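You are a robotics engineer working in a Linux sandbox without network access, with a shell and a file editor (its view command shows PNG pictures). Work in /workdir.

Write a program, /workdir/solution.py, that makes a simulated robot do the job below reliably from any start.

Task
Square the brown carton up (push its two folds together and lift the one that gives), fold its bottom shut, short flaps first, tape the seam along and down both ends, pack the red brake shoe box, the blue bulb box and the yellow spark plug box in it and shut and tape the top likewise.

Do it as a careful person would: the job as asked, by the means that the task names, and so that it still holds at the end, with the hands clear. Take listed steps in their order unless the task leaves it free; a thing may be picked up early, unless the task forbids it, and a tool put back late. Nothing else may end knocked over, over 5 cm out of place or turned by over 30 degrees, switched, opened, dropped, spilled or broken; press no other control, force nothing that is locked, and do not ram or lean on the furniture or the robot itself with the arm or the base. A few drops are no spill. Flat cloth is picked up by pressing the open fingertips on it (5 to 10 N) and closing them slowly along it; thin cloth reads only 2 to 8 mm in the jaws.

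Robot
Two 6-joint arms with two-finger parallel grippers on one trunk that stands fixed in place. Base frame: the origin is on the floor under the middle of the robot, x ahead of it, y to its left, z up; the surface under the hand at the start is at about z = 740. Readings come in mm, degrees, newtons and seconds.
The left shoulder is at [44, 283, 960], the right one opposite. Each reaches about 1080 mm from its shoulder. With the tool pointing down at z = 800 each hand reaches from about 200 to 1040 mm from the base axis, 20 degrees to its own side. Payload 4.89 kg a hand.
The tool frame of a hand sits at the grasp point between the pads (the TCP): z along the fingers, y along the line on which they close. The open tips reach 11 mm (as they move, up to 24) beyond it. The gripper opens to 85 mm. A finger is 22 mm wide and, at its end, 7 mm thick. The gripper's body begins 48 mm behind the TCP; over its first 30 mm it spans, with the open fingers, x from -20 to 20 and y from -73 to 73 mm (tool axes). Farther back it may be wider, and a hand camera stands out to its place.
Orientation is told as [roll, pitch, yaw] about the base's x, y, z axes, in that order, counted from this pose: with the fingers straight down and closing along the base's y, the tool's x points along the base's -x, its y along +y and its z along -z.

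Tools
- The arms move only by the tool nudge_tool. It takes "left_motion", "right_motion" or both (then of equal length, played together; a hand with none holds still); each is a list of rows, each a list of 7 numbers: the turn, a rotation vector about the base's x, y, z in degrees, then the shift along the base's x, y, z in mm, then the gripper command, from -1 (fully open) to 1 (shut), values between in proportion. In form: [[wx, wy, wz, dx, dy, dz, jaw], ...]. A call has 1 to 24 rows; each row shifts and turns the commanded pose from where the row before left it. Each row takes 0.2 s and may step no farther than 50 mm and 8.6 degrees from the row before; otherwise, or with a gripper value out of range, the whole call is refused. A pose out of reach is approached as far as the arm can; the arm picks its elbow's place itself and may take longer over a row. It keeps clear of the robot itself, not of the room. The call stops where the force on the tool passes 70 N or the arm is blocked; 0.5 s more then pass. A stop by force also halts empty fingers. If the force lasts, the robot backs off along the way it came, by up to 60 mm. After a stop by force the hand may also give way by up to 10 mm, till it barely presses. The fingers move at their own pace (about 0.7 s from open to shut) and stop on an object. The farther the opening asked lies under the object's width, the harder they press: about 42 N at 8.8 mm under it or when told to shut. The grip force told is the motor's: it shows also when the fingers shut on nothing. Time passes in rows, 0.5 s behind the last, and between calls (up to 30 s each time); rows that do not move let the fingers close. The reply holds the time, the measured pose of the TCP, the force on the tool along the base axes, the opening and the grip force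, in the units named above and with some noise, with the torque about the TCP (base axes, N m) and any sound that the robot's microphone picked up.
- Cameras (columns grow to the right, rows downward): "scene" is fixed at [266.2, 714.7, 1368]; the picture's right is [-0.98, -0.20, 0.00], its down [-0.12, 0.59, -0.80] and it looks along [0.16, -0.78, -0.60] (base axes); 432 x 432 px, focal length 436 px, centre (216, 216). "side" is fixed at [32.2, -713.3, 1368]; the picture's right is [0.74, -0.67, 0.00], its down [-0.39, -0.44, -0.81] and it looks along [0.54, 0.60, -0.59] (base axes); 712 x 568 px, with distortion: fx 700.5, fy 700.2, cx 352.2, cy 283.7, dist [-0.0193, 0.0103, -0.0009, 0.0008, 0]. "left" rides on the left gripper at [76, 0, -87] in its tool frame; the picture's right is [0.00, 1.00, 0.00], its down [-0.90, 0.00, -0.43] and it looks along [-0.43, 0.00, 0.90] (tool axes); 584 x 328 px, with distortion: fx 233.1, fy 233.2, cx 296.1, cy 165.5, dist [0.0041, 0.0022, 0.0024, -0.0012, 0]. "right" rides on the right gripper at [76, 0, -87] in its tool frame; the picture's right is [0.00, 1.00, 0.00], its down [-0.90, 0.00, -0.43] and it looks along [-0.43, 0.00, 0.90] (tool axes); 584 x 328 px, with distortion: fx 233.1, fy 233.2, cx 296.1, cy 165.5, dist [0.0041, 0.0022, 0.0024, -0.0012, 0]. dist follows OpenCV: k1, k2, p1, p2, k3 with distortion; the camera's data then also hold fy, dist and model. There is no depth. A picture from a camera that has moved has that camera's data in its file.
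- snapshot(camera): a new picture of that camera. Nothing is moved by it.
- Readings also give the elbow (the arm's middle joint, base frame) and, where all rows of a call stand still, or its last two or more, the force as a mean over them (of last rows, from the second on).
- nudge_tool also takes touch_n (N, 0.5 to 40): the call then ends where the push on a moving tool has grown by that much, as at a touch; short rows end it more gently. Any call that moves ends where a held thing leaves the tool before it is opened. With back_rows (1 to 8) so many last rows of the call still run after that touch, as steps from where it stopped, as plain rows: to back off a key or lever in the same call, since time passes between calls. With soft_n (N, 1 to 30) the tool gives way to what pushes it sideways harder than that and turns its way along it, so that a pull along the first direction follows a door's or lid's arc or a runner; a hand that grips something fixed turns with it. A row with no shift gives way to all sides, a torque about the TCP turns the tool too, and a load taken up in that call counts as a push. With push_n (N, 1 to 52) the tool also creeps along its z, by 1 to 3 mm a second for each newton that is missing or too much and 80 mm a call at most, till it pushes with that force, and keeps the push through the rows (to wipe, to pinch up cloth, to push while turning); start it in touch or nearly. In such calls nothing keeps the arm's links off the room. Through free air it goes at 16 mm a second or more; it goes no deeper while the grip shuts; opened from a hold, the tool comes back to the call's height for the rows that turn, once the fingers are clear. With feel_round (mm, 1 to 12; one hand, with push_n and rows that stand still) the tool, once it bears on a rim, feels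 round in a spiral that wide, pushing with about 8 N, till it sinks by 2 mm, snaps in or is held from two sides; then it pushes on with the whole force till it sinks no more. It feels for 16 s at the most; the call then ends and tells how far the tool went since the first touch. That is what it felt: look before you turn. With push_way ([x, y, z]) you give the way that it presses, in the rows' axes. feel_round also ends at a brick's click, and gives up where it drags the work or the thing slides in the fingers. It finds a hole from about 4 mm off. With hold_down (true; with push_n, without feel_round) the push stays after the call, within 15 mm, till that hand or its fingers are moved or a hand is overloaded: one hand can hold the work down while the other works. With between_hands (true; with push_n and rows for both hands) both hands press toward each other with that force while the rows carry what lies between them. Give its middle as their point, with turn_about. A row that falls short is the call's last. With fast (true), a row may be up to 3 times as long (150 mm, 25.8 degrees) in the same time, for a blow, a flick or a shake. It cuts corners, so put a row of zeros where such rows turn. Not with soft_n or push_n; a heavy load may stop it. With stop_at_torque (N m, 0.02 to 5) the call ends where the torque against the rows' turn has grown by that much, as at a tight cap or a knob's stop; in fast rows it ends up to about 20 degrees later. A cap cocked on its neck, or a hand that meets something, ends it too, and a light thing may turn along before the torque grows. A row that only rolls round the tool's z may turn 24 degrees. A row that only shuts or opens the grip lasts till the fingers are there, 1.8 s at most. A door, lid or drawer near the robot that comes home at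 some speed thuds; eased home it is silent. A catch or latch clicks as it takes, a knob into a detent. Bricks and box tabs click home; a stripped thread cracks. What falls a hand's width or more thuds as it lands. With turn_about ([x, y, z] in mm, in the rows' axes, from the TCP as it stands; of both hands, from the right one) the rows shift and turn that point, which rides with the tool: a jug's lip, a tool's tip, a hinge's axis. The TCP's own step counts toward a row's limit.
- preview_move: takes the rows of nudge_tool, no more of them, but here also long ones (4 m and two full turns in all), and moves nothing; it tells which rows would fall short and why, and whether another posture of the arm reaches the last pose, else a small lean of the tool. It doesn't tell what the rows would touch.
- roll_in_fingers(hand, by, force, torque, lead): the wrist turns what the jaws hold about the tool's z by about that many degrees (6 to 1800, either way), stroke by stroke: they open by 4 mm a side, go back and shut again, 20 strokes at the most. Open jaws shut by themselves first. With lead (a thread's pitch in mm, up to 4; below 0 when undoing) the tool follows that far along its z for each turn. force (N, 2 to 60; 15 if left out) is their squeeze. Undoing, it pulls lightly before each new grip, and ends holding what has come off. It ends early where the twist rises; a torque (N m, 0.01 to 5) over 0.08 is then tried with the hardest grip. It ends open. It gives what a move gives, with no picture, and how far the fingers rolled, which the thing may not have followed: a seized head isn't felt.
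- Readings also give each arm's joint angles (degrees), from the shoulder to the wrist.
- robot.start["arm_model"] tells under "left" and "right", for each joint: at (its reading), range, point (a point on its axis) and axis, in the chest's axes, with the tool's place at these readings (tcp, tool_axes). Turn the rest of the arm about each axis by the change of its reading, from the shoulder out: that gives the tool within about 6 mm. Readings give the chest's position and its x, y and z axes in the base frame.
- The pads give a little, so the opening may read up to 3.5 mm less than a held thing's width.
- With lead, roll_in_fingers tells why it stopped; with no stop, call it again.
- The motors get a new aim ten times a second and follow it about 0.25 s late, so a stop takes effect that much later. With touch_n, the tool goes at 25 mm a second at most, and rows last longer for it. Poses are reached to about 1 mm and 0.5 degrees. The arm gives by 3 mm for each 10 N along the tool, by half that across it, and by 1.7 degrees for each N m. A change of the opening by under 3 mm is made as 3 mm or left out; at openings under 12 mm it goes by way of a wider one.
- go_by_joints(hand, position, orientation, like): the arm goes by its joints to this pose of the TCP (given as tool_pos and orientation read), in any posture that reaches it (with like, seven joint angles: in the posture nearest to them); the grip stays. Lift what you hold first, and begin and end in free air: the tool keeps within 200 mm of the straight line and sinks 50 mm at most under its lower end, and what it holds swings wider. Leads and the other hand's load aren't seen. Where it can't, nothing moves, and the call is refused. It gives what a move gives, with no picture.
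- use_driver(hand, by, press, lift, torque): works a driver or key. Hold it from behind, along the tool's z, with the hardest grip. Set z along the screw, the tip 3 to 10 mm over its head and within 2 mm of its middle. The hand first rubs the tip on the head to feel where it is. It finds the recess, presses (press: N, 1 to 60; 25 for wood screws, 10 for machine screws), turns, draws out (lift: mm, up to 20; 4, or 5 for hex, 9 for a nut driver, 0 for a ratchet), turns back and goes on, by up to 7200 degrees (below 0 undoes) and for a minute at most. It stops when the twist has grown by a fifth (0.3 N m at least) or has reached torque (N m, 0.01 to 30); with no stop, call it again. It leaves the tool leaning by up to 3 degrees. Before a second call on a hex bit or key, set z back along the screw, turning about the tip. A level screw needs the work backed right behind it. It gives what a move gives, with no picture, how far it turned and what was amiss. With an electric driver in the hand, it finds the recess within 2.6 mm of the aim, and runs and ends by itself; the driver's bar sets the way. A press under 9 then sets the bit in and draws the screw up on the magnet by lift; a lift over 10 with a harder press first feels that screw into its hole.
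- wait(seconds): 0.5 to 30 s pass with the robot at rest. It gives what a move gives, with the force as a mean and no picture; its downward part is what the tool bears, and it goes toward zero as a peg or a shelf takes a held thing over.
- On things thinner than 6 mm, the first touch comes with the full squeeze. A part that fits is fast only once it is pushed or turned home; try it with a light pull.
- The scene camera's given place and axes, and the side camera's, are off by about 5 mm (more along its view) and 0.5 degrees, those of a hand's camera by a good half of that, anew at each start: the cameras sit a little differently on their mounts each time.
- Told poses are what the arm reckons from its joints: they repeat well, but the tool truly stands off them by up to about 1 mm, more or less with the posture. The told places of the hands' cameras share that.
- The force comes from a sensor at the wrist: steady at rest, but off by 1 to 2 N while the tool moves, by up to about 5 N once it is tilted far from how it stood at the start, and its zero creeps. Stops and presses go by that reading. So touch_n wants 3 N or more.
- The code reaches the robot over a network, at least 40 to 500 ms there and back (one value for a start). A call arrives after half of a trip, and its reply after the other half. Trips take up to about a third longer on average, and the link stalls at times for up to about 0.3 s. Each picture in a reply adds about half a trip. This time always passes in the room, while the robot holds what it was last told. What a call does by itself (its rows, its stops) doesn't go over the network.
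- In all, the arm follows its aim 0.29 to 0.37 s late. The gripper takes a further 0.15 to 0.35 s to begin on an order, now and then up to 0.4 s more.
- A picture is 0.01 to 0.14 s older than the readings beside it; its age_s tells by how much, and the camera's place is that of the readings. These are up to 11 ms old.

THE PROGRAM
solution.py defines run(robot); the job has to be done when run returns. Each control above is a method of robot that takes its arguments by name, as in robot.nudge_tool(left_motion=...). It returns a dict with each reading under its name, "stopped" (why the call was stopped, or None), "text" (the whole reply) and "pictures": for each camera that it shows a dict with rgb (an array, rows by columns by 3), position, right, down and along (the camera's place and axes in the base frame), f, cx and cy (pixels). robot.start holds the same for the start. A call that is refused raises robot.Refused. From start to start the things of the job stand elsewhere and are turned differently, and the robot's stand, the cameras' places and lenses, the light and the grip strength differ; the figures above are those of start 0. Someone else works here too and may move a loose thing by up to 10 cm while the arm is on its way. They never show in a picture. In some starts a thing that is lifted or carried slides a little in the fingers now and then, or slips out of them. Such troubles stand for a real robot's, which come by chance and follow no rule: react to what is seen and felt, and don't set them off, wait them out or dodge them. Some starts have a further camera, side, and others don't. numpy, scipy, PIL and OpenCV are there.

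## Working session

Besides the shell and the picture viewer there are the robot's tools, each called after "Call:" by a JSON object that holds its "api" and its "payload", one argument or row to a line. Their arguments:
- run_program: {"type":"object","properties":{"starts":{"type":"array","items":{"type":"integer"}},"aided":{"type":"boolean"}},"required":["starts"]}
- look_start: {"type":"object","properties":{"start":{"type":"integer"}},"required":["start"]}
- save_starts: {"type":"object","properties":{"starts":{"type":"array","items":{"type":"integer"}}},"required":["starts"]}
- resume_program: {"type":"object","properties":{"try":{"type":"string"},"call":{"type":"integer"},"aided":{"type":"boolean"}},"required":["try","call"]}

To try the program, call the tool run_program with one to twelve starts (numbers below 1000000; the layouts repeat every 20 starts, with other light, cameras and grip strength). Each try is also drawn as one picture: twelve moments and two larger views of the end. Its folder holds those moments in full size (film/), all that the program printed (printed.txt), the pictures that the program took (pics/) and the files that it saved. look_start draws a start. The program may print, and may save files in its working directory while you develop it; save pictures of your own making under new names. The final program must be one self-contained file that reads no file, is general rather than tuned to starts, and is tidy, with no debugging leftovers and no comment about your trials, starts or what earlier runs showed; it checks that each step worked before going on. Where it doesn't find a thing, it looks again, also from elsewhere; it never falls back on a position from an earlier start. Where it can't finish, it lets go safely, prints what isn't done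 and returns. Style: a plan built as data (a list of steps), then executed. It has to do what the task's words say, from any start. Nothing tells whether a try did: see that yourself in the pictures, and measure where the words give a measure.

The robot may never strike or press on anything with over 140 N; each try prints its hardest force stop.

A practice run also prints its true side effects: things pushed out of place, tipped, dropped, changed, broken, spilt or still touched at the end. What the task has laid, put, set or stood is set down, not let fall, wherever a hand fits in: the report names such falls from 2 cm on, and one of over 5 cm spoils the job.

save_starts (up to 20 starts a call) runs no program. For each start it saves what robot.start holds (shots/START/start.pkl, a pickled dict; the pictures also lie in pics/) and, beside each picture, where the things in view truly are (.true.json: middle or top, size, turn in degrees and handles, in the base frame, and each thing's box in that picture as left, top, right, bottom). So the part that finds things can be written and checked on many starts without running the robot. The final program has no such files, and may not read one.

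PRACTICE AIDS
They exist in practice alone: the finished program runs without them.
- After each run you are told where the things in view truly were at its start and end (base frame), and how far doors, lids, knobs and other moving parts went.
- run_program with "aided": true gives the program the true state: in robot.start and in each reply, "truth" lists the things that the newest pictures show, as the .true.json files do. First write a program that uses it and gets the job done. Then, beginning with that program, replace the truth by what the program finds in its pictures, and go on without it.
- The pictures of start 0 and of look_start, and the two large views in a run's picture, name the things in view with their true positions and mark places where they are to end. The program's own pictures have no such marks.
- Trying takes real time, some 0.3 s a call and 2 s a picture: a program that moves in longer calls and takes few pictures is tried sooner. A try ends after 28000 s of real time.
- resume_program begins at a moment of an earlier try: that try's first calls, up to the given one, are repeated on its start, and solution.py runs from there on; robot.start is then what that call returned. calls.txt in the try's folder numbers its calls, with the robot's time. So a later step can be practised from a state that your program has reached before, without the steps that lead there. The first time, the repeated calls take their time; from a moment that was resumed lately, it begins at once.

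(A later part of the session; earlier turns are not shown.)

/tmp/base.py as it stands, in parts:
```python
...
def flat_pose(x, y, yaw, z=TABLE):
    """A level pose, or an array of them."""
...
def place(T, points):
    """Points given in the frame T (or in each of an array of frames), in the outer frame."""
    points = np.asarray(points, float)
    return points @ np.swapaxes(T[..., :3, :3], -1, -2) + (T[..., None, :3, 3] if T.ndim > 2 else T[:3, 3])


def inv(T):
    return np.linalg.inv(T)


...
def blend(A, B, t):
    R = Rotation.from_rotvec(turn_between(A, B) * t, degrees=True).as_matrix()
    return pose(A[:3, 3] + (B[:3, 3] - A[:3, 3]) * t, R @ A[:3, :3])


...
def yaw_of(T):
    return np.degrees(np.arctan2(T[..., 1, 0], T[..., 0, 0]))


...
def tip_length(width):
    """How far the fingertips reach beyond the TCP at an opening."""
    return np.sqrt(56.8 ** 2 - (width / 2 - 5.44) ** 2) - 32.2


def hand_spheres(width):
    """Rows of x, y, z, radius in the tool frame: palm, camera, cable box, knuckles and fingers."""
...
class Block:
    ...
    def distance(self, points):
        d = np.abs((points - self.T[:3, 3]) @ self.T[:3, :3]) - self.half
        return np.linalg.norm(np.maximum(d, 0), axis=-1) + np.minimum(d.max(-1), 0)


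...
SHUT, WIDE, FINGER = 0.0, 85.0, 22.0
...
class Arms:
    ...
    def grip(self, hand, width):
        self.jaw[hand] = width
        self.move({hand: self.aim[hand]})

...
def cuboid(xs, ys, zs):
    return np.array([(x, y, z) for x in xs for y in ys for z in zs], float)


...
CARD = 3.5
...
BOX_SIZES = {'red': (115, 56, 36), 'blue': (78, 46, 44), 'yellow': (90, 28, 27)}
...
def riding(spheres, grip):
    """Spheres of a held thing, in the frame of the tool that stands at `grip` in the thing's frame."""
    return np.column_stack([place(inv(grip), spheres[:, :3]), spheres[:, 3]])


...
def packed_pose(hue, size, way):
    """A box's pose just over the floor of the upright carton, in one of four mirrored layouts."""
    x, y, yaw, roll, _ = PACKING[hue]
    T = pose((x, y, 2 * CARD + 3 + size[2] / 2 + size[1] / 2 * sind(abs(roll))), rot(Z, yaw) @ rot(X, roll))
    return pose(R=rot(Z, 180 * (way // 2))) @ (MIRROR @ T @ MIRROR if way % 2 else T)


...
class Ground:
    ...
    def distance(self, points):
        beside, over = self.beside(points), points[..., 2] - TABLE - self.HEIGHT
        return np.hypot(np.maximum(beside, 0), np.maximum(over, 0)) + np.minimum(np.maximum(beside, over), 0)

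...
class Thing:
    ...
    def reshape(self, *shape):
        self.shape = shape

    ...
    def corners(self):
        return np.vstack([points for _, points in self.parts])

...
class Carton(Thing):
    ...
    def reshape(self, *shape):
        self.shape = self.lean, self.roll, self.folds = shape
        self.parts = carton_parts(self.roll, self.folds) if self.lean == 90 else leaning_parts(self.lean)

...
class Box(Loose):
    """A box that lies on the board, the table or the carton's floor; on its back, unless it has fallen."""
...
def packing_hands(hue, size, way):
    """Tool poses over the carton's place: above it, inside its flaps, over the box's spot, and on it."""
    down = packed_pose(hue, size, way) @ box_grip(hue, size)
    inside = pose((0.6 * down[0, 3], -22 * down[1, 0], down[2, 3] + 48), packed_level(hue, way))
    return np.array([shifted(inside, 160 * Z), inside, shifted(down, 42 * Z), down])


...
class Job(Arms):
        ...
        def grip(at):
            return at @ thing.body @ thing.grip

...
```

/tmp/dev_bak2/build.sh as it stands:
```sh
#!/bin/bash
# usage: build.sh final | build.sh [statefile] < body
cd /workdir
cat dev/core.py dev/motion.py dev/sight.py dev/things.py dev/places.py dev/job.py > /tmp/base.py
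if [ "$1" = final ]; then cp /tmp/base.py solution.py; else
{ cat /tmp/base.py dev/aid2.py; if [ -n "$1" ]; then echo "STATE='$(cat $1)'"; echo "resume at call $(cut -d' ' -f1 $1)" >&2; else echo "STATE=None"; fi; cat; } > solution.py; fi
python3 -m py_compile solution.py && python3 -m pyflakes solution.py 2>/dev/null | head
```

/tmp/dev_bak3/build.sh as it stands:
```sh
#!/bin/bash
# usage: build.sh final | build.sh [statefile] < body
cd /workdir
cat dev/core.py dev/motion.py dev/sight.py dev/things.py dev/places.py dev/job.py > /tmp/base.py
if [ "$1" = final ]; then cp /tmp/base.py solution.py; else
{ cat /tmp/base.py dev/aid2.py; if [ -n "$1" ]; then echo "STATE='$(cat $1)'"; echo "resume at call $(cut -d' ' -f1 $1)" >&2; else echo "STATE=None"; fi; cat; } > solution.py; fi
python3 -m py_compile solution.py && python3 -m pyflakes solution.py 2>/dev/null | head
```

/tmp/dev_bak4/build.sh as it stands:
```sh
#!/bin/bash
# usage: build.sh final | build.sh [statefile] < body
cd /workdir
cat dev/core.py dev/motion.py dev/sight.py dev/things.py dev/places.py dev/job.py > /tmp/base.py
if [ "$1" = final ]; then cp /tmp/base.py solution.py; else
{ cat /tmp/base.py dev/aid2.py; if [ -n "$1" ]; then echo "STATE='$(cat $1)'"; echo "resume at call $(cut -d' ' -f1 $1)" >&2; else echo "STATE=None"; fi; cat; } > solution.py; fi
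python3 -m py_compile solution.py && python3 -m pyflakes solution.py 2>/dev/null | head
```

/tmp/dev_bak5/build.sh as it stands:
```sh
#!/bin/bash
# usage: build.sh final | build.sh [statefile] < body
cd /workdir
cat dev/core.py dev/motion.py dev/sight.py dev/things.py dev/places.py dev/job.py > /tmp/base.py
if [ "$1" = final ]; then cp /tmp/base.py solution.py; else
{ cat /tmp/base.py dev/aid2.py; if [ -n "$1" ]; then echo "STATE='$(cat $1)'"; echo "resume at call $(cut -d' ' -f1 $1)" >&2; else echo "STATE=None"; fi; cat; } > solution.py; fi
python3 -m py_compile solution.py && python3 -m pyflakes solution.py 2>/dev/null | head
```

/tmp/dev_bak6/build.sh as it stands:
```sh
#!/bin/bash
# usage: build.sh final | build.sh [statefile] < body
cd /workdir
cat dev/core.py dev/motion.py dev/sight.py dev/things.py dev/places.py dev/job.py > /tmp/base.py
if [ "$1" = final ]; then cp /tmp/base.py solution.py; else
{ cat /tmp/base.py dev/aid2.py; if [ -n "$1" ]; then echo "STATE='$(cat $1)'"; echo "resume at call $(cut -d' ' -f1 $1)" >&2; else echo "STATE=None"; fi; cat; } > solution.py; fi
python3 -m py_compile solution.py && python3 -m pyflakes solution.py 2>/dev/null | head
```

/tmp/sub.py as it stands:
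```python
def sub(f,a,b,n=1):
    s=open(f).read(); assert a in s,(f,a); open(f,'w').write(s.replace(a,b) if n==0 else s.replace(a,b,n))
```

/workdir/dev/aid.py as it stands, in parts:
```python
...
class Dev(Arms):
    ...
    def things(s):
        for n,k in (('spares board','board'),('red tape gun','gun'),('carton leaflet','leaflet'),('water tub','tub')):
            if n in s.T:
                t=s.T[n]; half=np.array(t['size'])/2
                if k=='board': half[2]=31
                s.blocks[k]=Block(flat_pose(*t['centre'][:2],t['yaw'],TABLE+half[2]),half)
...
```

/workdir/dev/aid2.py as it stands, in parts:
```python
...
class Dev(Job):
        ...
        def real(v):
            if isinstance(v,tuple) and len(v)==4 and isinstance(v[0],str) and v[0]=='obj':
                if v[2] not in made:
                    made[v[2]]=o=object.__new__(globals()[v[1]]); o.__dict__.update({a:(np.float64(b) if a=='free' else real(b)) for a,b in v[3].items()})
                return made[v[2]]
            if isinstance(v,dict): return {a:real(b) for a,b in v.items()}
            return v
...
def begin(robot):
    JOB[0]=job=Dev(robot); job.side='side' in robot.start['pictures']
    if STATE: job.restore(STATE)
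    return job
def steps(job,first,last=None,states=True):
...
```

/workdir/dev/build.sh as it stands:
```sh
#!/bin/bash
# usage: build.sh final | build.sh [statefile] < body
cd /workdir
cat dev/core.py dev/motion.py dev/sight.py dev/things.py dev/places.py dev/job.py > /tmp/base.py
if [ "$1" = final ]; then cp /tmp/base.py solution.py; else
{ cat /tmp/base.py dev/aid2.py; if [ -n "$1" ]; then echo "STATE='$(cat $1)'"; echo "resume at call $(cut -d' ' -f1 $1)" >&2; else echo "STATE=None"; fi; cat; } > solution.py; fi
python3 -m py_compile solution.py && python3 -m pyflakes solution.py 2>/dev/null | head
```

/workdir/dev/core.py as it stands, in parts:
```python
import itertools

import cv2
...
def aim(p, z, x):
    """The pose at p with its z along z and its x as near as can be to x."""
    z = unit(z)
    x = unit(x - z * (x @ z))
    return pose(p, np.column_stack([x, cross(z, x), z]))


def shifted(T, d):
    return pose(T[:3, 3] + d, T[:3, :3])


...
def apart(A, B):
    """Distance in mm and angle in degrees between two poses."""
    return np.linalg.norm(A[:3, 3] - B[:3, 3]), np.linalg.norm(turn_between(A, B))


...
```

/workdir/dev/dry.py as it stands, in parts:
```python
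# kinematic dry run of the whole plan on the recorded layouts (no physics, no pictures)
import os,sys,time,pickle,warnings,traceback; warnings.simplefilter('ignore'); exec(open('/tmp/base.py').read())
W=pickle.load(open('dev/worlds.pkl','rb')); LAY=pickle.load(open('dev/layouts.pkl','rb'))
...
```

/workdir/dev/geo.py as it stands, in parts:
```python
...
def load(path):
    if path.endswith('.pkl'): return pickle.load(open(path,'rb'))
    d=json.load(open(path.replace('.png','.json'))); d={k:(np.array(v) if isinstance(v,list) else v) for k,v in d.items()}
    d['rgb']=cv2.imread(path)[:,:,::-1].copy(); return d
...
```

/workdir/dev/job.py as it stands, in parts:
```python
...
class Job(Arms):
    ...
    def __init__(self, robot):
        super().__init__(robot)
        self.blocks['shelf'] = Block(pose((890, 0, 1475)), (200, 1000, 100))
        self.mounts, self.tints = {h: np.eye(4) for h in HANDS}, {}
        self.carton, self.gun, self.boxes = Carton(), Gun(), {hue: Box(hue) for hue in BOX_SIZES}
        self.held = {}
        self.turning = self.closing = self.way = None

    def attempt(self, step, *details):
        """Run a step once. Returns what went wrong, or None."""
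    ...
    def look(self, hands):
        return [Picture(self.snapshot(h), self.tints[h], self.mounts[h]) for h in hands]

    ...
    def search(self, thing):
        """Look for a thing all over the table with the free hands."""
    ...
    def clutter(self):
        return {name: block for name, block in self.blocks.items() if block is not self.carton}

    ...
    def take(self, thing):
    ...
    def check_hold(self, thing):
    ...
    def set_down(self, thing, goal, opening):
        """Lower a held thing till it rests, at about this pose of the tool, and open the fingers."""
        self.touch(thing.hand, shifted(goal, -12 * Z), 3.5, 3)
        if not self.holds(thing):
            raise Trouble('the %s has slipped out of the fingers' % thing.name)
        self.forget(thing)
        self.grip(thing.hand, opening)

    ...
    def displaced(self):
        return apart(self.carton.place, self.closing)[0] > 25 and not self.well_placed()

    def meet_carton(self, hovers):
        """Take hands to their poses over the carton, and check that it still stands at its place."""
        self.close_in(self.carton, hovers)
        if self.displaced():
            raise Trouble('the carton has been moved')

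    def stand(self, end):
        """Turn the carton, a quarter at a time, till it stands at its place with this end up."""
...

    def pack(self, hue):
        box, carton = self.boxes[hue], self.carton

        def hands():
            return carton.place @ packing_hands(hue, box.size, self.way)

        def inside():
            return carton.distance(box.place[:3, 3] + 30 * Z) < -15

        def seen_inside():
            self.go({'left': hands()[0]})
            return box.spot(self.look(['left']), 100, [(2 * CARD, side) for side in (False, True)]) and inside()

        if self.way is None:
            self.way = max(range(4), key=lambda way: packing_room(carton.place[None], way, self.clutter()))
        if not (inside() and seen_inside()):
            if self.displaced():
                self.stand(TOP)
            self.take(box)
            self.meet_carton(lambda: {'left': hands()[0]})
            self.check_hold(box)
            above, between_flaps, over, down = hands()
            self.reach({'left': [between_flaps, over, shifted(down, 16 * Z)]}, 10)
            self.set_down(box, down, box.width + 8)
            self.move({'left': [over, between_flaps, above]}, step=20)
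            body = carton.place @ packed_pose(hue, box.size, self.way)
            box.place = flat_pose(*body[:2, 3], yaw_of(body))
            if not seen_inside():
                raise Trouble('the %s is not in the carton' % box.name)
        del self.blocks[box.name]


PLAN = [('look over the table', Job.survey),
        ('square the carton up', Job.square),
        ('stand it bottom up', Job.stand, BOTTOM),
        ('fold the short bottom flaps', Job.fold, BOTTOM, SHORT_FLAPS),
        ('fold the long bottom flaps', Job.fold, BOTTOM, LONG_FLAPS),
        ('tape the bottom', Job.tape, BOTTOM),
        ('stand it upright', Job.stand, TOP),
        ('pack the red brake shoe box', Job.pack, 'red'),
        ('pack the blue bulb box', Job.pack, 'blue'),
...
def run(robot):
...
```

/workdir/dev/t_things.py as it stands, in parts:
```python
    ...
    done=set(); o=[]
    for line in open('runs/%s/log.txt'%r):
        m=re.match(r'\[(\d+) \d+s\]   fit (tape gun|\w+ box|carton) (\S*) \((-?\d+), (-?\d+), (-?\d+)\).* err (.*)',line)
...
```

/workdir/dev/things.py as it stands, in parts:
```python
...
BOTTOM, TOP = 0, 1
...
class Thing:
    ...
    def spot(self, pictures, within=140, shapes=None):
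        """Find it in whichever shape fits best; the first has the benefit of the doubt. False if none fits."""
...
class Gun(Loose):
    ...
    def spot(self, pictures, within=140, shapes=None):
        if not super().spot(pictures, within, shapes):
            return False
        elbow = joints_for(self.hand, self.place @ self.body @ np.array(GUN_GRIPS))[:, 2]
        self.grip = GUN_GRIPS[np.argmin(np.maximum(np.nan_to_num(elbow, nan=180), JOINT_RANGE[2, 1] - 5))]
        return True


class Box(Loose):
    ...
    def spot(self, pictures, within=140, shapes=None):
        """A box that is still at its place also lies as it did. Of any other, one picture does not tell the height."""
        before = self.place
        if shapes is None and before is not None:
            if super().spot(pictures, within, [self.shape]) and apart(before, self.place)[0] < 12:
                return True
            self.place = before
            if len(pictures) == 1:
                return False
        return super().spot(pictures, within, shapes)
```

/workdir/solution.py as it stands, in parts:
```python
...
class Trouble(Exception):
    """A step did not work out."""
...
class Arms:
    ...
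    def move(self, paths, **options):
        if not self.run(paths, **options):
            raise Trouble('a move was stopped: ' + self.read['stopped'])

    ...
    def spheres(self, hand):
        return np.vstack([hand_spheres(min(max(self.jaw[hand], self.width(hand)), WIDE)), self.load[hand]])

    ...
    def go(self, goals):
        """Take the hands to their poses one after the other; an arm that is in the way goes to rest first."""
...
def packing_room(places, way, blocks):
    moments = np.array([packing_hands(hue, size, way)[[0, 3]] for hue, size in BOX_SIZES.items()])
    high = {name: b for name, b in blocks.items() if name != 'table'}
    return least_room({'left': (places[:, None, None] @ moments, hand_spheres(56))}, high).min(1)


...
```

```bash
cd /workdir; ls runs | cut -c1-3 | sort -u | tr '\n' ' '; echo; grep -H TROUBLE runs/0[4-6]*/log.txt | grep -v injected | sed 's/runs\///; s/\/log.txt//' | cut -c1-150 | tail -70; echo; grep -l "all done" runs/0[4-6]*/log.txt | xargs grep -l "== 12" | wc -l
```

```text
002 003 004 005 006 007 008 009 010 011 012 013 014 015 016 017 018 019 020 021 022 023 024 025 026 027 028 029 030 031 032 033 034 035 036 037 038 039 040 041 042 043 044 045 046 047 048 049 050 051 052 053 054 055 056 057 058 059 060 061 062 063 064 065 066 
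047_start37:[132 304s] TROUBLE stand (0,) the carton does not stay put
047_start37:[170 383s] TROUBLE stand (0,) the carton does not stay put
047_start42:[177 403s] TROUBLE tape (0,) a move was stopped: a pose was out of reach
047_start42:[269 570s] TROUBLE tape (0,) a move was stopped: a pose was out of reach
047_start42:[360 738s] TROUBLE tape (0,) a move was stopped: a pose was out of reach
047_start42:[701 1417s] TROUBLE tape (1,) a move was stopped: a pose was out of reach
047_start42:[782 1574s] TROUBLE tape (1,) a move was stopped: a pose was out of reach
047_start42:[862 1728s] TROUBLE tape (1,) a move was stopped: a pose was out of reach
047_start42:[941 1880s] TROUBLE tape (1,) a move was stopped: a pose was out of reach
049_start31:[135 285s] TROUBLE tape (0,) no tape is heard coming off the roll
049_start31:[145 301s] TROUBLE let_go () a move was stopped: a pose was out of reach
049_start31:[153 316s] TROUBLE let_go () a move was stopped: a pose was out of reach
049_start36:[125 308s] TROUBLE tape (0,) no tape is heard coming off the roll
049_start36:[130 315s] TROUBLE let_go () a pose is out of reach of the right hand
049_start36:[133 318s] TROUBLE let_go () a pose is out of reach of the right hand
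049_start57:[171 338s] TROUBLE tape (0,) a move was stopped: a pose was out of reach
049_start57:[179 351s] TROUBLE let_go () a move was stopped: a pose was out of reach
049_start57:[186 362s] TROUBLE let_go () a move was stopped: a pose was out of reach
050_start23:[245 452s] TROUBLE pack ('blue',) something was in the way
050_start36:[127 293s] TROUBLE tape (0,) no tape is heard coming off the roll
050_start36:[228 465s] TROUBLE tape (0,) no tape is heard coming off the roll
050_start36:[269 542s] TROUBLE tape (0,) the gun has turned in the fingers
052_start21:[28 75s] TROUBLE square () a move was stopped: a pose was out of reach
052_start21:[190 414s] TROUBLE tape (0,) no tape is heard coming off the roll
052_start21:[228 486s] TROUBLE tape (0,) a move was stopped: stopped in row 21 (right hand): the held thing left the tool; the commanded pose is now t
052_start25:[27 72s] TROUBLE square () something was in the way
052_start25:[41 109s] TROUBLE square () something was in the way
052_start25:[54 147s] TROUBLE square () something was in the way
052_start28:[443 778s] TROUBLE tape (1,) the tape does not cover the seam and both ends
052_start28:[523 892s] TROUBLE tape (1,) no tape is heard coming off the roll
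052_start29:[121 253s] TROUBLE tape (0,) a move was stopped: stopped in row 17 (right hand): the held thing left the tool; the commanded pose is now t
052_start29:[181 342s] TROUBLE tape (0,) no tape is heard coming off the roll
052_start29:[186 348s] TROUBLE let_go () no free way for the right hand
052_start30:[137 299s] TROUBLE tape (0,) no tape is heard coming off the roll
052_start30:[143 306s] TROUBLE let_go () no free way for the right hand
052_start30:[186 391s] TROUBLE tape (0,) a pose is out of reach of the right hand
052_start36:[225 493s] TROUBLE pack ('red',) something was in the way
052_start36:[236 518s] TROUBLE pack ('red',) something was in the way
052_start36:[246 537s] TROUBLE pack ('red',) something was in the way
055_start30:[106 243s] TROUBLE tape (0,) a move was stopped: stopped in row 1 (right hand): the held thing left the tool; the commanded pose is now th
055_start30:[135 294s] TROUBLE tape (0,) the tape gun was not found
055_start30:[167 346s] TROUBLE tape (0,) the tape gun was not found
057_start25:[127 287s] TROUBLE recover_gun () the tape gun does not stay put
057_start25:[205 464s] TROUBLE recover_gun () the tape gun does not stay put
057_start25:[285 637s] TROUBLE recover_gun () the tape gun does not stay put
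057_start25:[341 761s] TROUBLE recover_gun () the tape gun does not stay put
058_start41:[26 66s] TROUBLE square () a move was stopped: a pose was out of reach
058_start41:[41 105s] TROUBLE square () a move was stopped: a pose was out of reach
058_start41:[56 145s] TROUBLE square () a move was stopped: a pose was out of reach
058_start45:[263 556s] TROUBLE pack ('blue',) something was in the way
058_start46:[168 320s] TROUBLE tape (0,) no tape is heard coming off the roll
058_start46:[259 461s] TROUBLE tape (0,) no tape is heard coming off the roll
058_start50:[120 250s] TROUBLE tape (0,) no tape is heard coming off the roll
058_start52:[116 248s] TROUBLE tape (0,) a move was stopped: stopped in row 14 (right hand): the held thing left the tool; the commanded pose is now t
058_start52:[150 317s] TROUBLE tape (0,) a move was stopped: stopped in row 11 (right hand): the force on the tool passed its limit at 70 N (the readi
058_start52:[346 642s] TROUBLE pack ('blue',) the blue box was not caught
063_start55:[263 536s] TROUBLE stand (1,) a move was stopped: a pose was out of reach
063_start55:[326 667s] TROUBLE pack ('yellow',) a move was stopped: stopped in row 6 (left hand): the held thing left the tool; the commanded pose is 
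063_start55:[343 692s] TROUBLE pack ('yellow',) a move was stopped: stopped in row 3 (left hand): the held thing left the tool; the commanded pose is 
063_start55:[364 730s] TROUBLE pack ('yellow',) a move was stopped: stopped in row 5 (left hand): the held thing left the tool; the commanded pose is 
063_start59:[50 154s] TROUBLE stand (0,) a move was stopped: stopped in row 6 (right hand): the force on the tool passed its limit at 80 N (the readin
063_start59:[79 222s] TROUBLE stand (0,) a move was stopped: a pose was out of reach
063_start59:[85 230s] TROUBLE stand (0,) a move was stopped: a pose was out of reach
063_start59:[91 238s] TROUBLE stand (0,) a move was stopped: a pose was out of reach
063_start59:[98 247s] TROUBLE stand (0,) a move was stopped: a pose was out of reach
063_start59:[105 256s] TROUBLE stand (0,) a move was stopped: a pose was out of reach
063_start66:[275 652s] TROUBLE pack ('yellow',) the yellow box was not caught
063_start82:[154 350s] TROUBLE tape (0,) no tape is heard coming off the roll
063_start82:[331 642s] TROUBLE pack ('red',) a move was stopped: stopped in row 6 (left hand): the held thing left the tool; the commanded pose is now
063_start82:[472 905s] TROUBLE tape (1,) a move was stopped: stopped in row 9 (right hand): the held thing left the tool; the commanded pose is now th

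20
```

```bash
cd /workdir; sed -n '/== 9/,/== 10/p' runs/063_start55/log.txt | cut -c1-190; echo; sed -n '/== 7/,/== 8/p' runs/063_start82/log.txt | cut -c1-190
```

```text
[318 649s] == 9 pack the yellow spark plug box wall 1448 {'nudge_tool': 1078, 'snapshot': 196, 'wait': 54}
[322 659s]   fit yellow box (18.0,False) (507, 235, -177) q0.83 n2292 err [0.5, -0.9] -0.4
[324 664s]   touch left 0.0 [0.5, -0.1, 0.5] 
[326 667s]    OFF {'left': [0.0, 0.0]} {'left': [7.0, 9.0, 0.0, 125.0, 134.0, 90.0, 9.0]} stopped in row 6 (left hand): the held thing left the tool; the commanded pose is now the measured o
[326 667s] TROUBLE pack ('yellow',) a move was stopped: stopped in row 6 (left hand): the held thing left the tool; the commanded pose is now the measured one
[327 667s] t326 [545.0, -325.0, 792.0] -125.0 90  bw92 rw88 bbf90 rbf90 fbf90 btf1 ltf0 rtf0 ftf0
[329 674s]   touch left 0.0 [-0.4, -0.2, -0.1] 
[330 675s]   touch right 0.0 [0.8, 0.2, 0.5] 
[333 678s]   fit yellow box (18.0,False) (497, 234, -178) q0.85 n2349 err [0.2, -1.3] -0.1
[335 680s]   fit yellow box (18.0,False) (498, 234, 1) q0.86 n2343 err [0.6, -0.8] -0.8
[337 684s]   touch left 0.0 [0.1, -0.7, 0.0] 
[341 689s] box in hand w 28.1 ('true', [-1.0, -0.5, -0.1], 0)
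[343 692s] heard thud
[343 692s]    OFF {'left': [0.0, 0.0]} {'left': [16.0, 8.0, 0.0, 102.0, 110.0, 90.0, 0.0]} stopped in row 3 (left hand): the held thing left the tool; the commanded pose is now the measured 
[343 692s] TROUBLE pack ('yellow',) a move was stopped: stopped in row 3 (left hand): the held thing left the tool; the commanded pose is now the measured one
[344 692s] t343 [545.0, -325.0, 792.0] -125.0 90  bw92 rw88 bbf90 rbf90 fbf90 btf1 ltf0 rtf0 ftf0
[346 695s]   touch left 0.0 [-0.4, 0.0, 0.4] 
[347 696s]   touch right 0.0 [1.0, -0.2, 1.4] 
[349 698s]   fit yellow box (18.0,False) (500, 219, 0) q0.67 n2527 err [-0.3, 1.3] -1.1
[358 718s]   fit yellow box (18.0,False) (500, 217, 2) q0.62 n1553 err [-0.2, -0.6] 1.2
[358 718s]   fit yellow box (18.0,False) (500, 217, 2) q0.62 n1553 err [-0.2, -0.6] 1.2
[358 718s]   fit yellow box (18.0,True) (500, 217, 3) q0.64 n1573 err [0.1, -0.6] 1.7
[358 718s]   fit yellow box (0,False) (504, 223, 0) q0.60 n1435 err [4.4, 5.1] -1.1
[358 718s]   fit yellow box (0,True) (503, 223, 0) q0.62 n1447 err [3.0, 4.6] -1.1
[360 722s]   fit yellow box (18.0,False) (501, 216, 1) q0.82 n2326 err [0.7, -1.5] -0.1
[362 726s]   touch left 0.0 [0.4, -0.4, 0.4] 
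[364 730s]    OFF {'left': [0.0, 0.0]} {'left': [9.0, 11.0, 0.0, 126.0, 137.0, 90.0, 10.0]} stopped in row 5 (left hand): the held thing left the tool; the commanded pose is now the measured
[364 730s] TROUBLE pack ('yellow',) a move was stopped: stopped in row 5 (left hand): the held thing left the tool; the commanded pose is now the measured one
[365 730s] t364 [545.0, -325.0, 792.0] -125.0 90  bw92 rw88 bbf90 rbf90 fbf90 btf1 ltf0 rtf0 ftf0
[368 738s]   touch left 0.0 [0.0, -0.5, 0.2] 
[369 739s]   touch right 0.0 [0.2, -0.2, 0.5] 
[371 741s]   fit yellow box (18.0,False) (499, 216, -179) q0.82 n2328 err [0.2, -1.8] -0.2
[373 745s]   touch left 0.0 [-0.5, -0.2, 0.6] 
[377 750s] box in hand w 28.1 ('true', [0.6, -0.5, -0.4], 0)
[381 756s]   fit carton (90,0,[90,90,90,90,0,0,0,0]) (473, -280, 56) q0.83 n23974 err [1.7, -2.3] 1.0
[382 756s] box in hand w 28.1 ('true', [0.2, -0.2, -0.2], 0)
[385 770s]   touch left 9.0 [0.3, 1.1, 1.7] stopped in row 10 (left hand): the force on the tool changed
[389 776s]   fit yellow box (7.0,False) (498, -305, -83) q0.62 n1026 err [-2.6, -4.3] 0.3
[389 776s]   fit yellow box (7.0,True) (496, -305, -83) q0.67 n1059 err [-4.7, -4.3] -0.2
[390 776s] s9 [545.0, -325.0, 792.0] -125.0 90  bw92 lw88 rw88 bbf90 lbf90 rbf90 fbf90 btf1 ltf0 rtf0 ftf0
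[390 776s] == 10 fold the short top flaps wall 1656 {'nudge_tool': 1246, 'snapshot': 228, 'wait': 59}

[324 626s] == 7 pack the red brake shoe box wall 1485 {'nudge_tool': 1091, 'snapshot': 178, 'wait': 57}
[327 634s]   fit red box (18.0,False) (583, 102, 120) q0.84 n4321 err [1.0, 1.7] -0.5
[329 638s]   touch left 0.0 [0.8, 0.0, 0.3] 
[331 642s]    OFF {'left': [0.0, 0.0]} {'left': [20.0, 26.0, 0.0, 98.0, 125.0, 90.0, -40.0]} stopped in row 6 (left hand): the held thing left the tool; the commanded pose is now the measure
[331 642s] TROUBLE pack ('red',) a move was stopped: stopped in row 6 (left hand): the held thing left the tool; the commanded pose is now the measured one
[332 642s] t331 [621.0, -179.0, 792.0] -157.0 90  bw92 lw88 rw88 bbf90 lbf90 rbf90 fbf90 btf1 ltf0 rtf0
[334 648s]   touch left 0.0 [0.4, -0.1, 0.2] 
[336 656s]   touch right 0.0 [0.6, -1.0, -0.8] 
[339 658s]   fit red box (18.0,False) (589, 94, 118) q0.86 n4179 err [1.1, 2.0] -0.6
[341 660s]   fit red box (18.0,False) (589, 94, -61) q0.84 n4310 err [1.5, 2.0] -0.3
[343 664s]   touch left 0.0 [0.5, 0.3, 0.9] 
[347 669s] box in hand w 56.0 ('true', [0.4, -0.2, -0.3], 0)
[352 674s]   fit carton (90,0,[90,90,90,90,0,0,0,0]) (586, -100, -157) q0.89 n18574 err [0.5, 0.2] 0.1
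[353 674s] box in hand w 56.0 ('true', [0.7, -0.4, -0.9], 0)
[356 688s]   touch left 9.6 [0.6, -0.1, -1.7] stopped in row 10 (left hand): the force on the tool changed
[361 696s]   fit red box (7.0,False) (639, -88, 79) q0.63 n1858 err [1.3, 2.1] 0.2
[361 696s]   fit red box (7.0,True) (631, -84, 79) q0.75 n1792 err [-7.5, 6.1] 0.0
[362 696s] s7 [621.0, -179.0, 792.0] -157.0 90  bw92 lw88 rw88 bbf90 lbf90 rbf90 fbf90 btf1 ltf0 rtf0 ftf1
[362 696s] == 8 pack the blue bulb box wall 1596 {'nudge_tool': 1182, 'snapshot': 195, 'wait': 58}
```

```bash
cd /workdir; for f in $(grep -l "held thing left the tool" runs/0[3-6]*/log.txt); do grep -B6 "TROUBLE.*held thing left" $f | grep -E "touch|TROUBLE|gun in hand|rolled" | cut -c1-110 | sed "s|^|$(echo $f | cut -d/ -f2) |"; done
```

```text
052_start21 [226 479s]   touch right 0.0 [1.3, -0.3, 1.4] 
052_start21 [228 486s] TROUBLE tape (0,) a move was stopped: stopped in row 21 (right hand): the held thing left the tool;
052_start29 [119 247s]   touch right 0.0 [-1.3, 0.9, -0.1] 
052_start29 [121 253s] TROUBLE tape (0,) a move was stopped: stopped in row 17 (right hand): the held thing left the tool;
055_start30 [101 234s]   touch right 0.0 [-1.2, 1.2, 2.0] 
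055_start30 [105 242s] gun in hand [0.0, 0.0, 0.0] g0 30 N 0.1 true [72.9, 107.6, 231.6] w 23.2
055_start30 [106 243s] TROUBLE tape (0,) a move was stopped: stopped in row 1 (right hand): the held thing left the tool; 
058_start52 [113 239s]   touch right 0.0 [-0.7, 0.3, 0.6] 
058_start52 [116 248s] TROUBLE tape (0,) a move was stopped: stopped in row 14 (right hand): the held thing left the tool;
063_start55 [324 664s]   touch left 0.0 [0.5, -0.1, 0.5] 
063_start55 [326 667s] TROUBLE pack ('yellow',) a move was stopped: stopped in row 6 (left hand): the held thing left the 
063_start55 [337 684s]   touch left 0.0 [0.1, -0.7, 0.0] 
063_start55 [343 692s] TROUBLE pack ('yellow',) a move was stopped: stopped in row 3 (left hand): the held thing left the 
063_start55 [362 726s]   touch left 0.0 [0.4, -0.4, 0.4] 
063_start55 [364 730s] TROUBLE pack ('yellow',) a move was stopped: stopped in row 5 (left hand): the held thing left the 
063_start82 [329 638s]   touch left 0.0 [0.8, 0.0, 0.3] 
063_start82 [331 642s] TROUBLE pack ('red',) a move was stopped: stopped in row 6 (left hand): the held thing left the too
063_start82 [470 901s]   touch right 0.0 [-0.2, -0.1, -0.4] 
063_start82 [472 905s] TROUBLE tape (1,) a move was stopped: stopped in row 9 (right hand): the held thing left the tool; 
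```

```bash
cd /workdir; export OMP_NUM_THREADS=1; cat > /tmp/t_slot.py <<'E'
exec(open('/tmp/base.py').read())
B={h:Box(h) for h in BOX_SIZES}
for b in B.values(): b.reshape(2*CARD,False)
C=flat_pose(0,0,0)
def put(b,way):
    T=C@packed_pose(b.hue,b.size,way); b.place=flat_pose(*T[:2,3],yaw_of(T))
def room(b,way,others):
    T=C@packing_hands(b.hue,b.size,way)[-1]
    sp=np.vstack([hand_spheres(b.width+8),riding(b.spheres,b.grip)])
    return min((o.distance(place(T,sp[:,:3]))-sp[:,3]).min() for o in others)
def true(b,way,others):
    T=C@packing_hands(b.hue,b.size,way)[-1]; w=b.width/2; z=tip_length(b.width)
    P=np.vstack([place(T@inv(b.grip),cuboid(*[np.linspace(-s/2,s/2,7) for s in b.size])),place(T,cuboid((-11,0,11),(-w-11,w+11),(z,z-10,z-20)))])
    return min(o.distance(P).min() for o in others)
put(B['red'],0); print('blue',[(round(room(B['blue'],w,[B['red']])),round(true(B['blue'],w,[B['red']]))) for w in range(4)])
for bw in (0,1):
    put(B['blue'],bw); print('yellow',bw,[(round(room(B['yellow'],w,[B['red'],B['blue']])),round(true(B['yellow'],w,[B['red'],B['blue']]))) for w in range(4)])
rng=np.random.default_rng(0)
for fallen in('red','blue'):
  for sd in (8,25):
    res=[]
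    for i in range(200):
        put(B['red'],0); b=B[fallen]; T=C@packing_hands(fallen,b.size,0)[0]@inv(b.grip)
        for _ in range(100):
            b.place=flat_pose(*(T[:2,3]+rng.normal(0,sd,2)),yaw_of(T)+rng.normal(0,sd))
            if (np.abs(place(b.place,b.corners())[:,:2])<(118,83)).all(): break
        done=[B['red']]+[B['blue']]*(fallen=='blue'); r=[]
        for h in ('blue','yellow')[fallen=='blue':]:
            w=max(range(4),key=lambda w:room(B[h],w,done)); r+=[true(B[h],0,done)>-1,true(B[h],w,done)>-1]; put(B[h],w); done.append(B[h])
        res.append(r)
    print(fallen,sd,np.mean(res,0))
E
python3 /tmp/t_slot.py
```

```text
blue [(9, 15), (32, 43), (-40, -18), (-40, -17)]
yellow 0 [(0, 9), (-27, -17), (-22, -16), (-12, -4)]
yellow 1 [(-16, -15), (-27, -17), (-22, -16), (-12, -9)]
red 8 [0.56 1.   0.   0.  ]
red 25 [0.525 0.78  0.005 0.005]
blue 8 [0.07 0.07]
blue 25 [0.165 0.165]
```

```bash
cd /workdir; cp -r dev /tmp/dev_bak7; python3 - <<'E'
import sys; sys.path.insert(0,'/tmp')
from sub import sub
s=open('dev/job.py').read()
a=s.index("    def pack(self, hue):"); b=s.index("PLAN = [")
new='''    def pack(self, hue):
        """Set a box down at its spot. Once one has fallen in, the rest go where there is most room, or on top of it."""
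        box, carton = self.boxes[hue], self.carton
        packed = [other for other in self.boxes.values() if other.name not in self.blocks]

        def room(way):
            middles = place(carton.place @ packed_pose(hue, box.size, way), box.spheres[:, :3])
            beside = [(other.distance(middles) - box.spheres[:, 3]).min() for other in packed]
            return min([*packing_room(carton.place[None], way, self.clutter()), *beside])

        def hands():
            return carton.place @ packing_hands(hue, box.size, self.way)

        def outside():
            return carton.distance(box.place[:3, 3] + 30 * Z)

        def seen_inside():
            self.go({'left': hands()[0]})
            return box.spot(self.look(['left']), 200, [(2 * CARD, side) for side in (False, True)]) and outside() < -15

        if self.way is None or self.jumbled:
            self.way = max(range(4), key=room)
        lost_near = box.home is not None and outside() < 100
        if lost_near and seen_inside():
            self.jumbled = True
        else:
            if lost_near:
                self.search(box)
            if self.displaced():
                self.stand(TOP)
            self.take(box)
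            self.meet_carton(lambda: {'left': hands()[0]})
            self.check_hold(box)
            above, between_flaps, over, down = hands()
            self.run({'left': [between_flaps, over, shifted(down, 16 * Z)]}, step=5, touch_n=10)
            higher = (self.aim['left'] - down)[2, 3] - 16
            if higher > (40 if self.jumbled else 1):
                raise Trouble('something was in the way')
            self.set_down(box, shifted(self.aim['left'], -16 * Z), box.width + 8)
            self.move({'left': [shifted(over, higher * Z), shifted(between_flaps, higher * Z), above]}, step=20)
            body = carton.place @ packed_pose(hue, box.size, self.way)
            box.place = flat_pose(*body[:2, 3], yaw_of(body))
            if not seen_inside():
                raise Trouble('the %s is not in the carton' % box.name)
        del self.blocks[box.name]


'''
open('dev/job.py','w').write(s[:a]+new+s[b:])
sub('dev/job.py',"        self.turning = self.closing = self.way = None\n","        self.turning = self.closing = self.way = None\n        self.jumbled = False\n")
sub('dev/things.py','''        before = self.place
        if shapes is None and before is not None:
            if super().spot(pictures, within, [self.shape]) and apart(before, self.place)[0] < 12:
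                return True
            self.place = before
            if len(pictures) == 1:
                return False
        return super().spot(pictures, within, shapes)
''','''        if shapes or len(pictures) > 1:
            return super().spot(pictures, within, shapes)
        before = self.place
        if super().spot(pictures, within, [self.shape]) and apart(before, self.place)[0] < 12:
            return True
        self.place = before
        return False
''')
sub('dev/core.py','import itertools\n','''"""Squares a flat carton up, shuts and tapes its bottom, packs three boxes in it, and shuts and tapes its top.

The things are found with the hand cameras. PLAN, at the end, lists the steps. Units are mm, degrees and newtons.
"""
import itertools
''')
E
dev/build.sh final; awk 'length>120{print FILENAME": "FNR}' solution.py; ls shots | tr '\n' ' '; python3 - <<'E'
import pickle,glob,json
L=pickle.load(open('/workdir/dev/layouts.pkl','rb')); print(type(L)); 
k=list(L)[0] if isinstance(L,dict) else 0; print(str(L[k])[:600])
E
grep -h "fit red box" runs/0{58,63}*/log.txt | head -0; for d in runs/063* runs/058*; do echo $d $(grep -m1 "fit red box" $d/log.txt); done
```

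```text
0 1 10 11 12 13 14 15 16 17 18 19 2 3 4 5 6 7 8 9 <class 'dict'>
{'brown carton': {'name': 'brown carton', 'centre': [386.0, -152.0, 742.0], 'size': [240.0, 101.0, 4.0], 'yaw': -63.0, 'tilt': 0, 'foot_top_z': [740.0, 743.0]}, 'red brake shoe box': {'name': 'red brake shoe box', 'centre': [491.0, 324.0, 776.0], 'size': [115.0, 56.0, 36.0], 'yaw': 26.0, 'tilt': 0, 'foot_top_z': [758.0, 794.0]}, 'inside': {'name': 'brown carton inside', 'top': [347.0, -172.0, 828.0], 'size': [228.0, 158.0], 'yaw': -63.0}, 'blue bulb box': {'name': 'blue bulb box', 'centre': [524.0, 240.0, 780.0], 'size': [78.0, 46.0, 44.0], 'yaw': 22.0, 'tilt': 0, 'foot_top_z': [758.0, 802.0]}
runs/063_start55 [19 40s] fit red box (18.0,False) (525, 62, 10) q0.67 n8116 err [-0.2, 0.0] 0.5
runs/063_start56 [18 38s] fit red box (18.0,False) (535, 355, 172) q0.63 n3418 err [-2.1, 0.8] 0.9
runs/063_start58 [18 42s] fit red box (18.0,False) (386, 217, 0) q0.67 n3508 err [3.4, 2.5] -0.3
runs/063_start59 [18 38s] fit red box (18.0,False) (384, 266, 20) q0.61 n2985 err [-2.1, 1.7] -1.2
runs/063_start61 [18 38s] fit red box (18.0,False) (523, 118, 78) q0.81 n7381 err [1.6, 1.0] -0.0
runs/063_start66 [18 43s] fit red box (18.0,False) (402, 242, 160) q0.71 n3495 err [0.8, 1.4] -1.0
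runs/063_start72 [18 38s] fit red box (18.0,False) (371, 128, 128) q0.77 n5994 err [1.0, 0.2] -0.2
runs/063_start82 [19 38s] fit red box (18.0,False) (584, 102, 121) q0.72 n8912 err [2.4, 2.6] -0.4
runs/058_start40 [18 39s] fit red box (18.0,False) (491, 325, 28) q0.63 n3255 err [-0.3, 0.9] 1.5
runs/058_start41 [18 38s] fit red box (18.0,False) (521, 117, 78) q0.80 n7276 err [-0.0, 0.0] -0.3
runs/058_start45 [18 40s] fit red box (18.0,False) (397, 85, 125) q0.77 n7095 err [-0.8, 0.1] -0.6
runs/058_start46 [18 36s] fit red box (18.0,False) (401, 243, 162) q0.69 n3426 err [0.3, 2.0] 0.5
runs/058_start49 [18 40s] fit red box (18.0,False) (301, 102, 86) q0.73 n6627 err [-0.5, -0.5] 1.7
runs/058_start50 [18 36s] fit red box (18.0,False) (413, 59, 37) q0.75 n7274 err [-0.2, 0.7] 0.1
runs/058_start52 [18 35s] fit red box (18.0,False) (370, 130, 127) q0.78 n6023 err [0.5, 1.8] -0.9
runs/058_start53 [20 40s] fit red box (18.0,False) (437, 264, 148) q0.72 n3459 err [3.9, 3.4] 0.2
```

```bash
cd /workdir; python3 - <<'E'
import sys,pickle; sys.path.insert(0,'/tmp')
from sub import sub
sub('dev/job.py','''            self.set_down(box, shifted(self.aim['left'], -16 * Z), box.width + 8)
            self.move({'left': [shifted(over, higher * Z), shifted(between_flaps, higher * Z), above]}, step=20)
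            body = carton.place @ packed_pose(hue, box.size, self.way)
            box.place = flat_pose(*body[:2, 3], yaw_of(body))
''','''            body = carton.place @ packed_pose(hue, box.size, self.way)
            box.place = flat_pose(*body[:2, 3], yaw_of(body))
            self.set_down(box, shifted(self.aim['left'], -16 * Z), box.width + 8)
            self.move({'left': [shifted(over, higher * Z), shifted(between_flaps, higher * Z), above]}, step=20)
''')
L=pickle.load(open('/workdir/dev/layouts.pkl','rb'))
for k in L: print(k,L[k].get('red brake shoe box',{}).get('centre'))
E
```

```text
0 [491.0, 324.0, 776.0]
1 [521.0, 117.0, 776.0]
2 [582.0, 99.0, 776.0]
3 [378.0, 136.0, 776.0]
4 [474.0, 174.0, 776.0]
5 [398.0, 85.0, 776.0]
6 [401.0, 241.0, 776.0]
7 [526.0, 262.0, 776.0]
8 [429.0, 83.0, 776.0]
9 [301.0, 102.0, 776.0]
10 [413.0, 58.0, 776.0]
11 [464.0, 116.0, 776.0]
12 [370.0, 128.0, 776.0]
13 [434.0, 261.0, 776.0]
14 [424.0, 138.0, 776.0]
15 [525.0, 62.0, 776.0]
16 [537.0, 354.0, 776.0]
17 [442.0, 284.0, 776.0]
18 [383.0, 214.0, 776.0]
19 [386.0, 264.0, 776.0]
```

```bash
cd /workdir; dev/build.sh <<'E'
def run(robot):
    job=begin(robot); real=Dev.meet_carton; first={}
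    faults={(378,136):{'red':1},(429,83):{'blue':1},(526,262):{'red':0.72},(474,174):{'yellow':0.6,'blue':0.8}}
    def meet(s,hovers):
        if 'red' not in first and s.boxes['red'].place is not None: first['red']=s.boxes['red'].place[:2,3].copy()
        mine=next((f for k,f in faults.items() if np.hypot(*(first['red']-k))<7),{})
        box=s.held.get('left')
        if box and box.hue in mine:
            f=mine.pop(box.hue); goal=hovers()['left']; T=blend(s.aim['left'],goal,f); T[2,3]=goal[2,3]
            s.go({'left':T}); s.grip('left',WIDE); raise Trouble('injected')
        real(s,hovers)
    Dev.meet_carton=meet
    steps(job,0)
E
```

```text
(no output)
```

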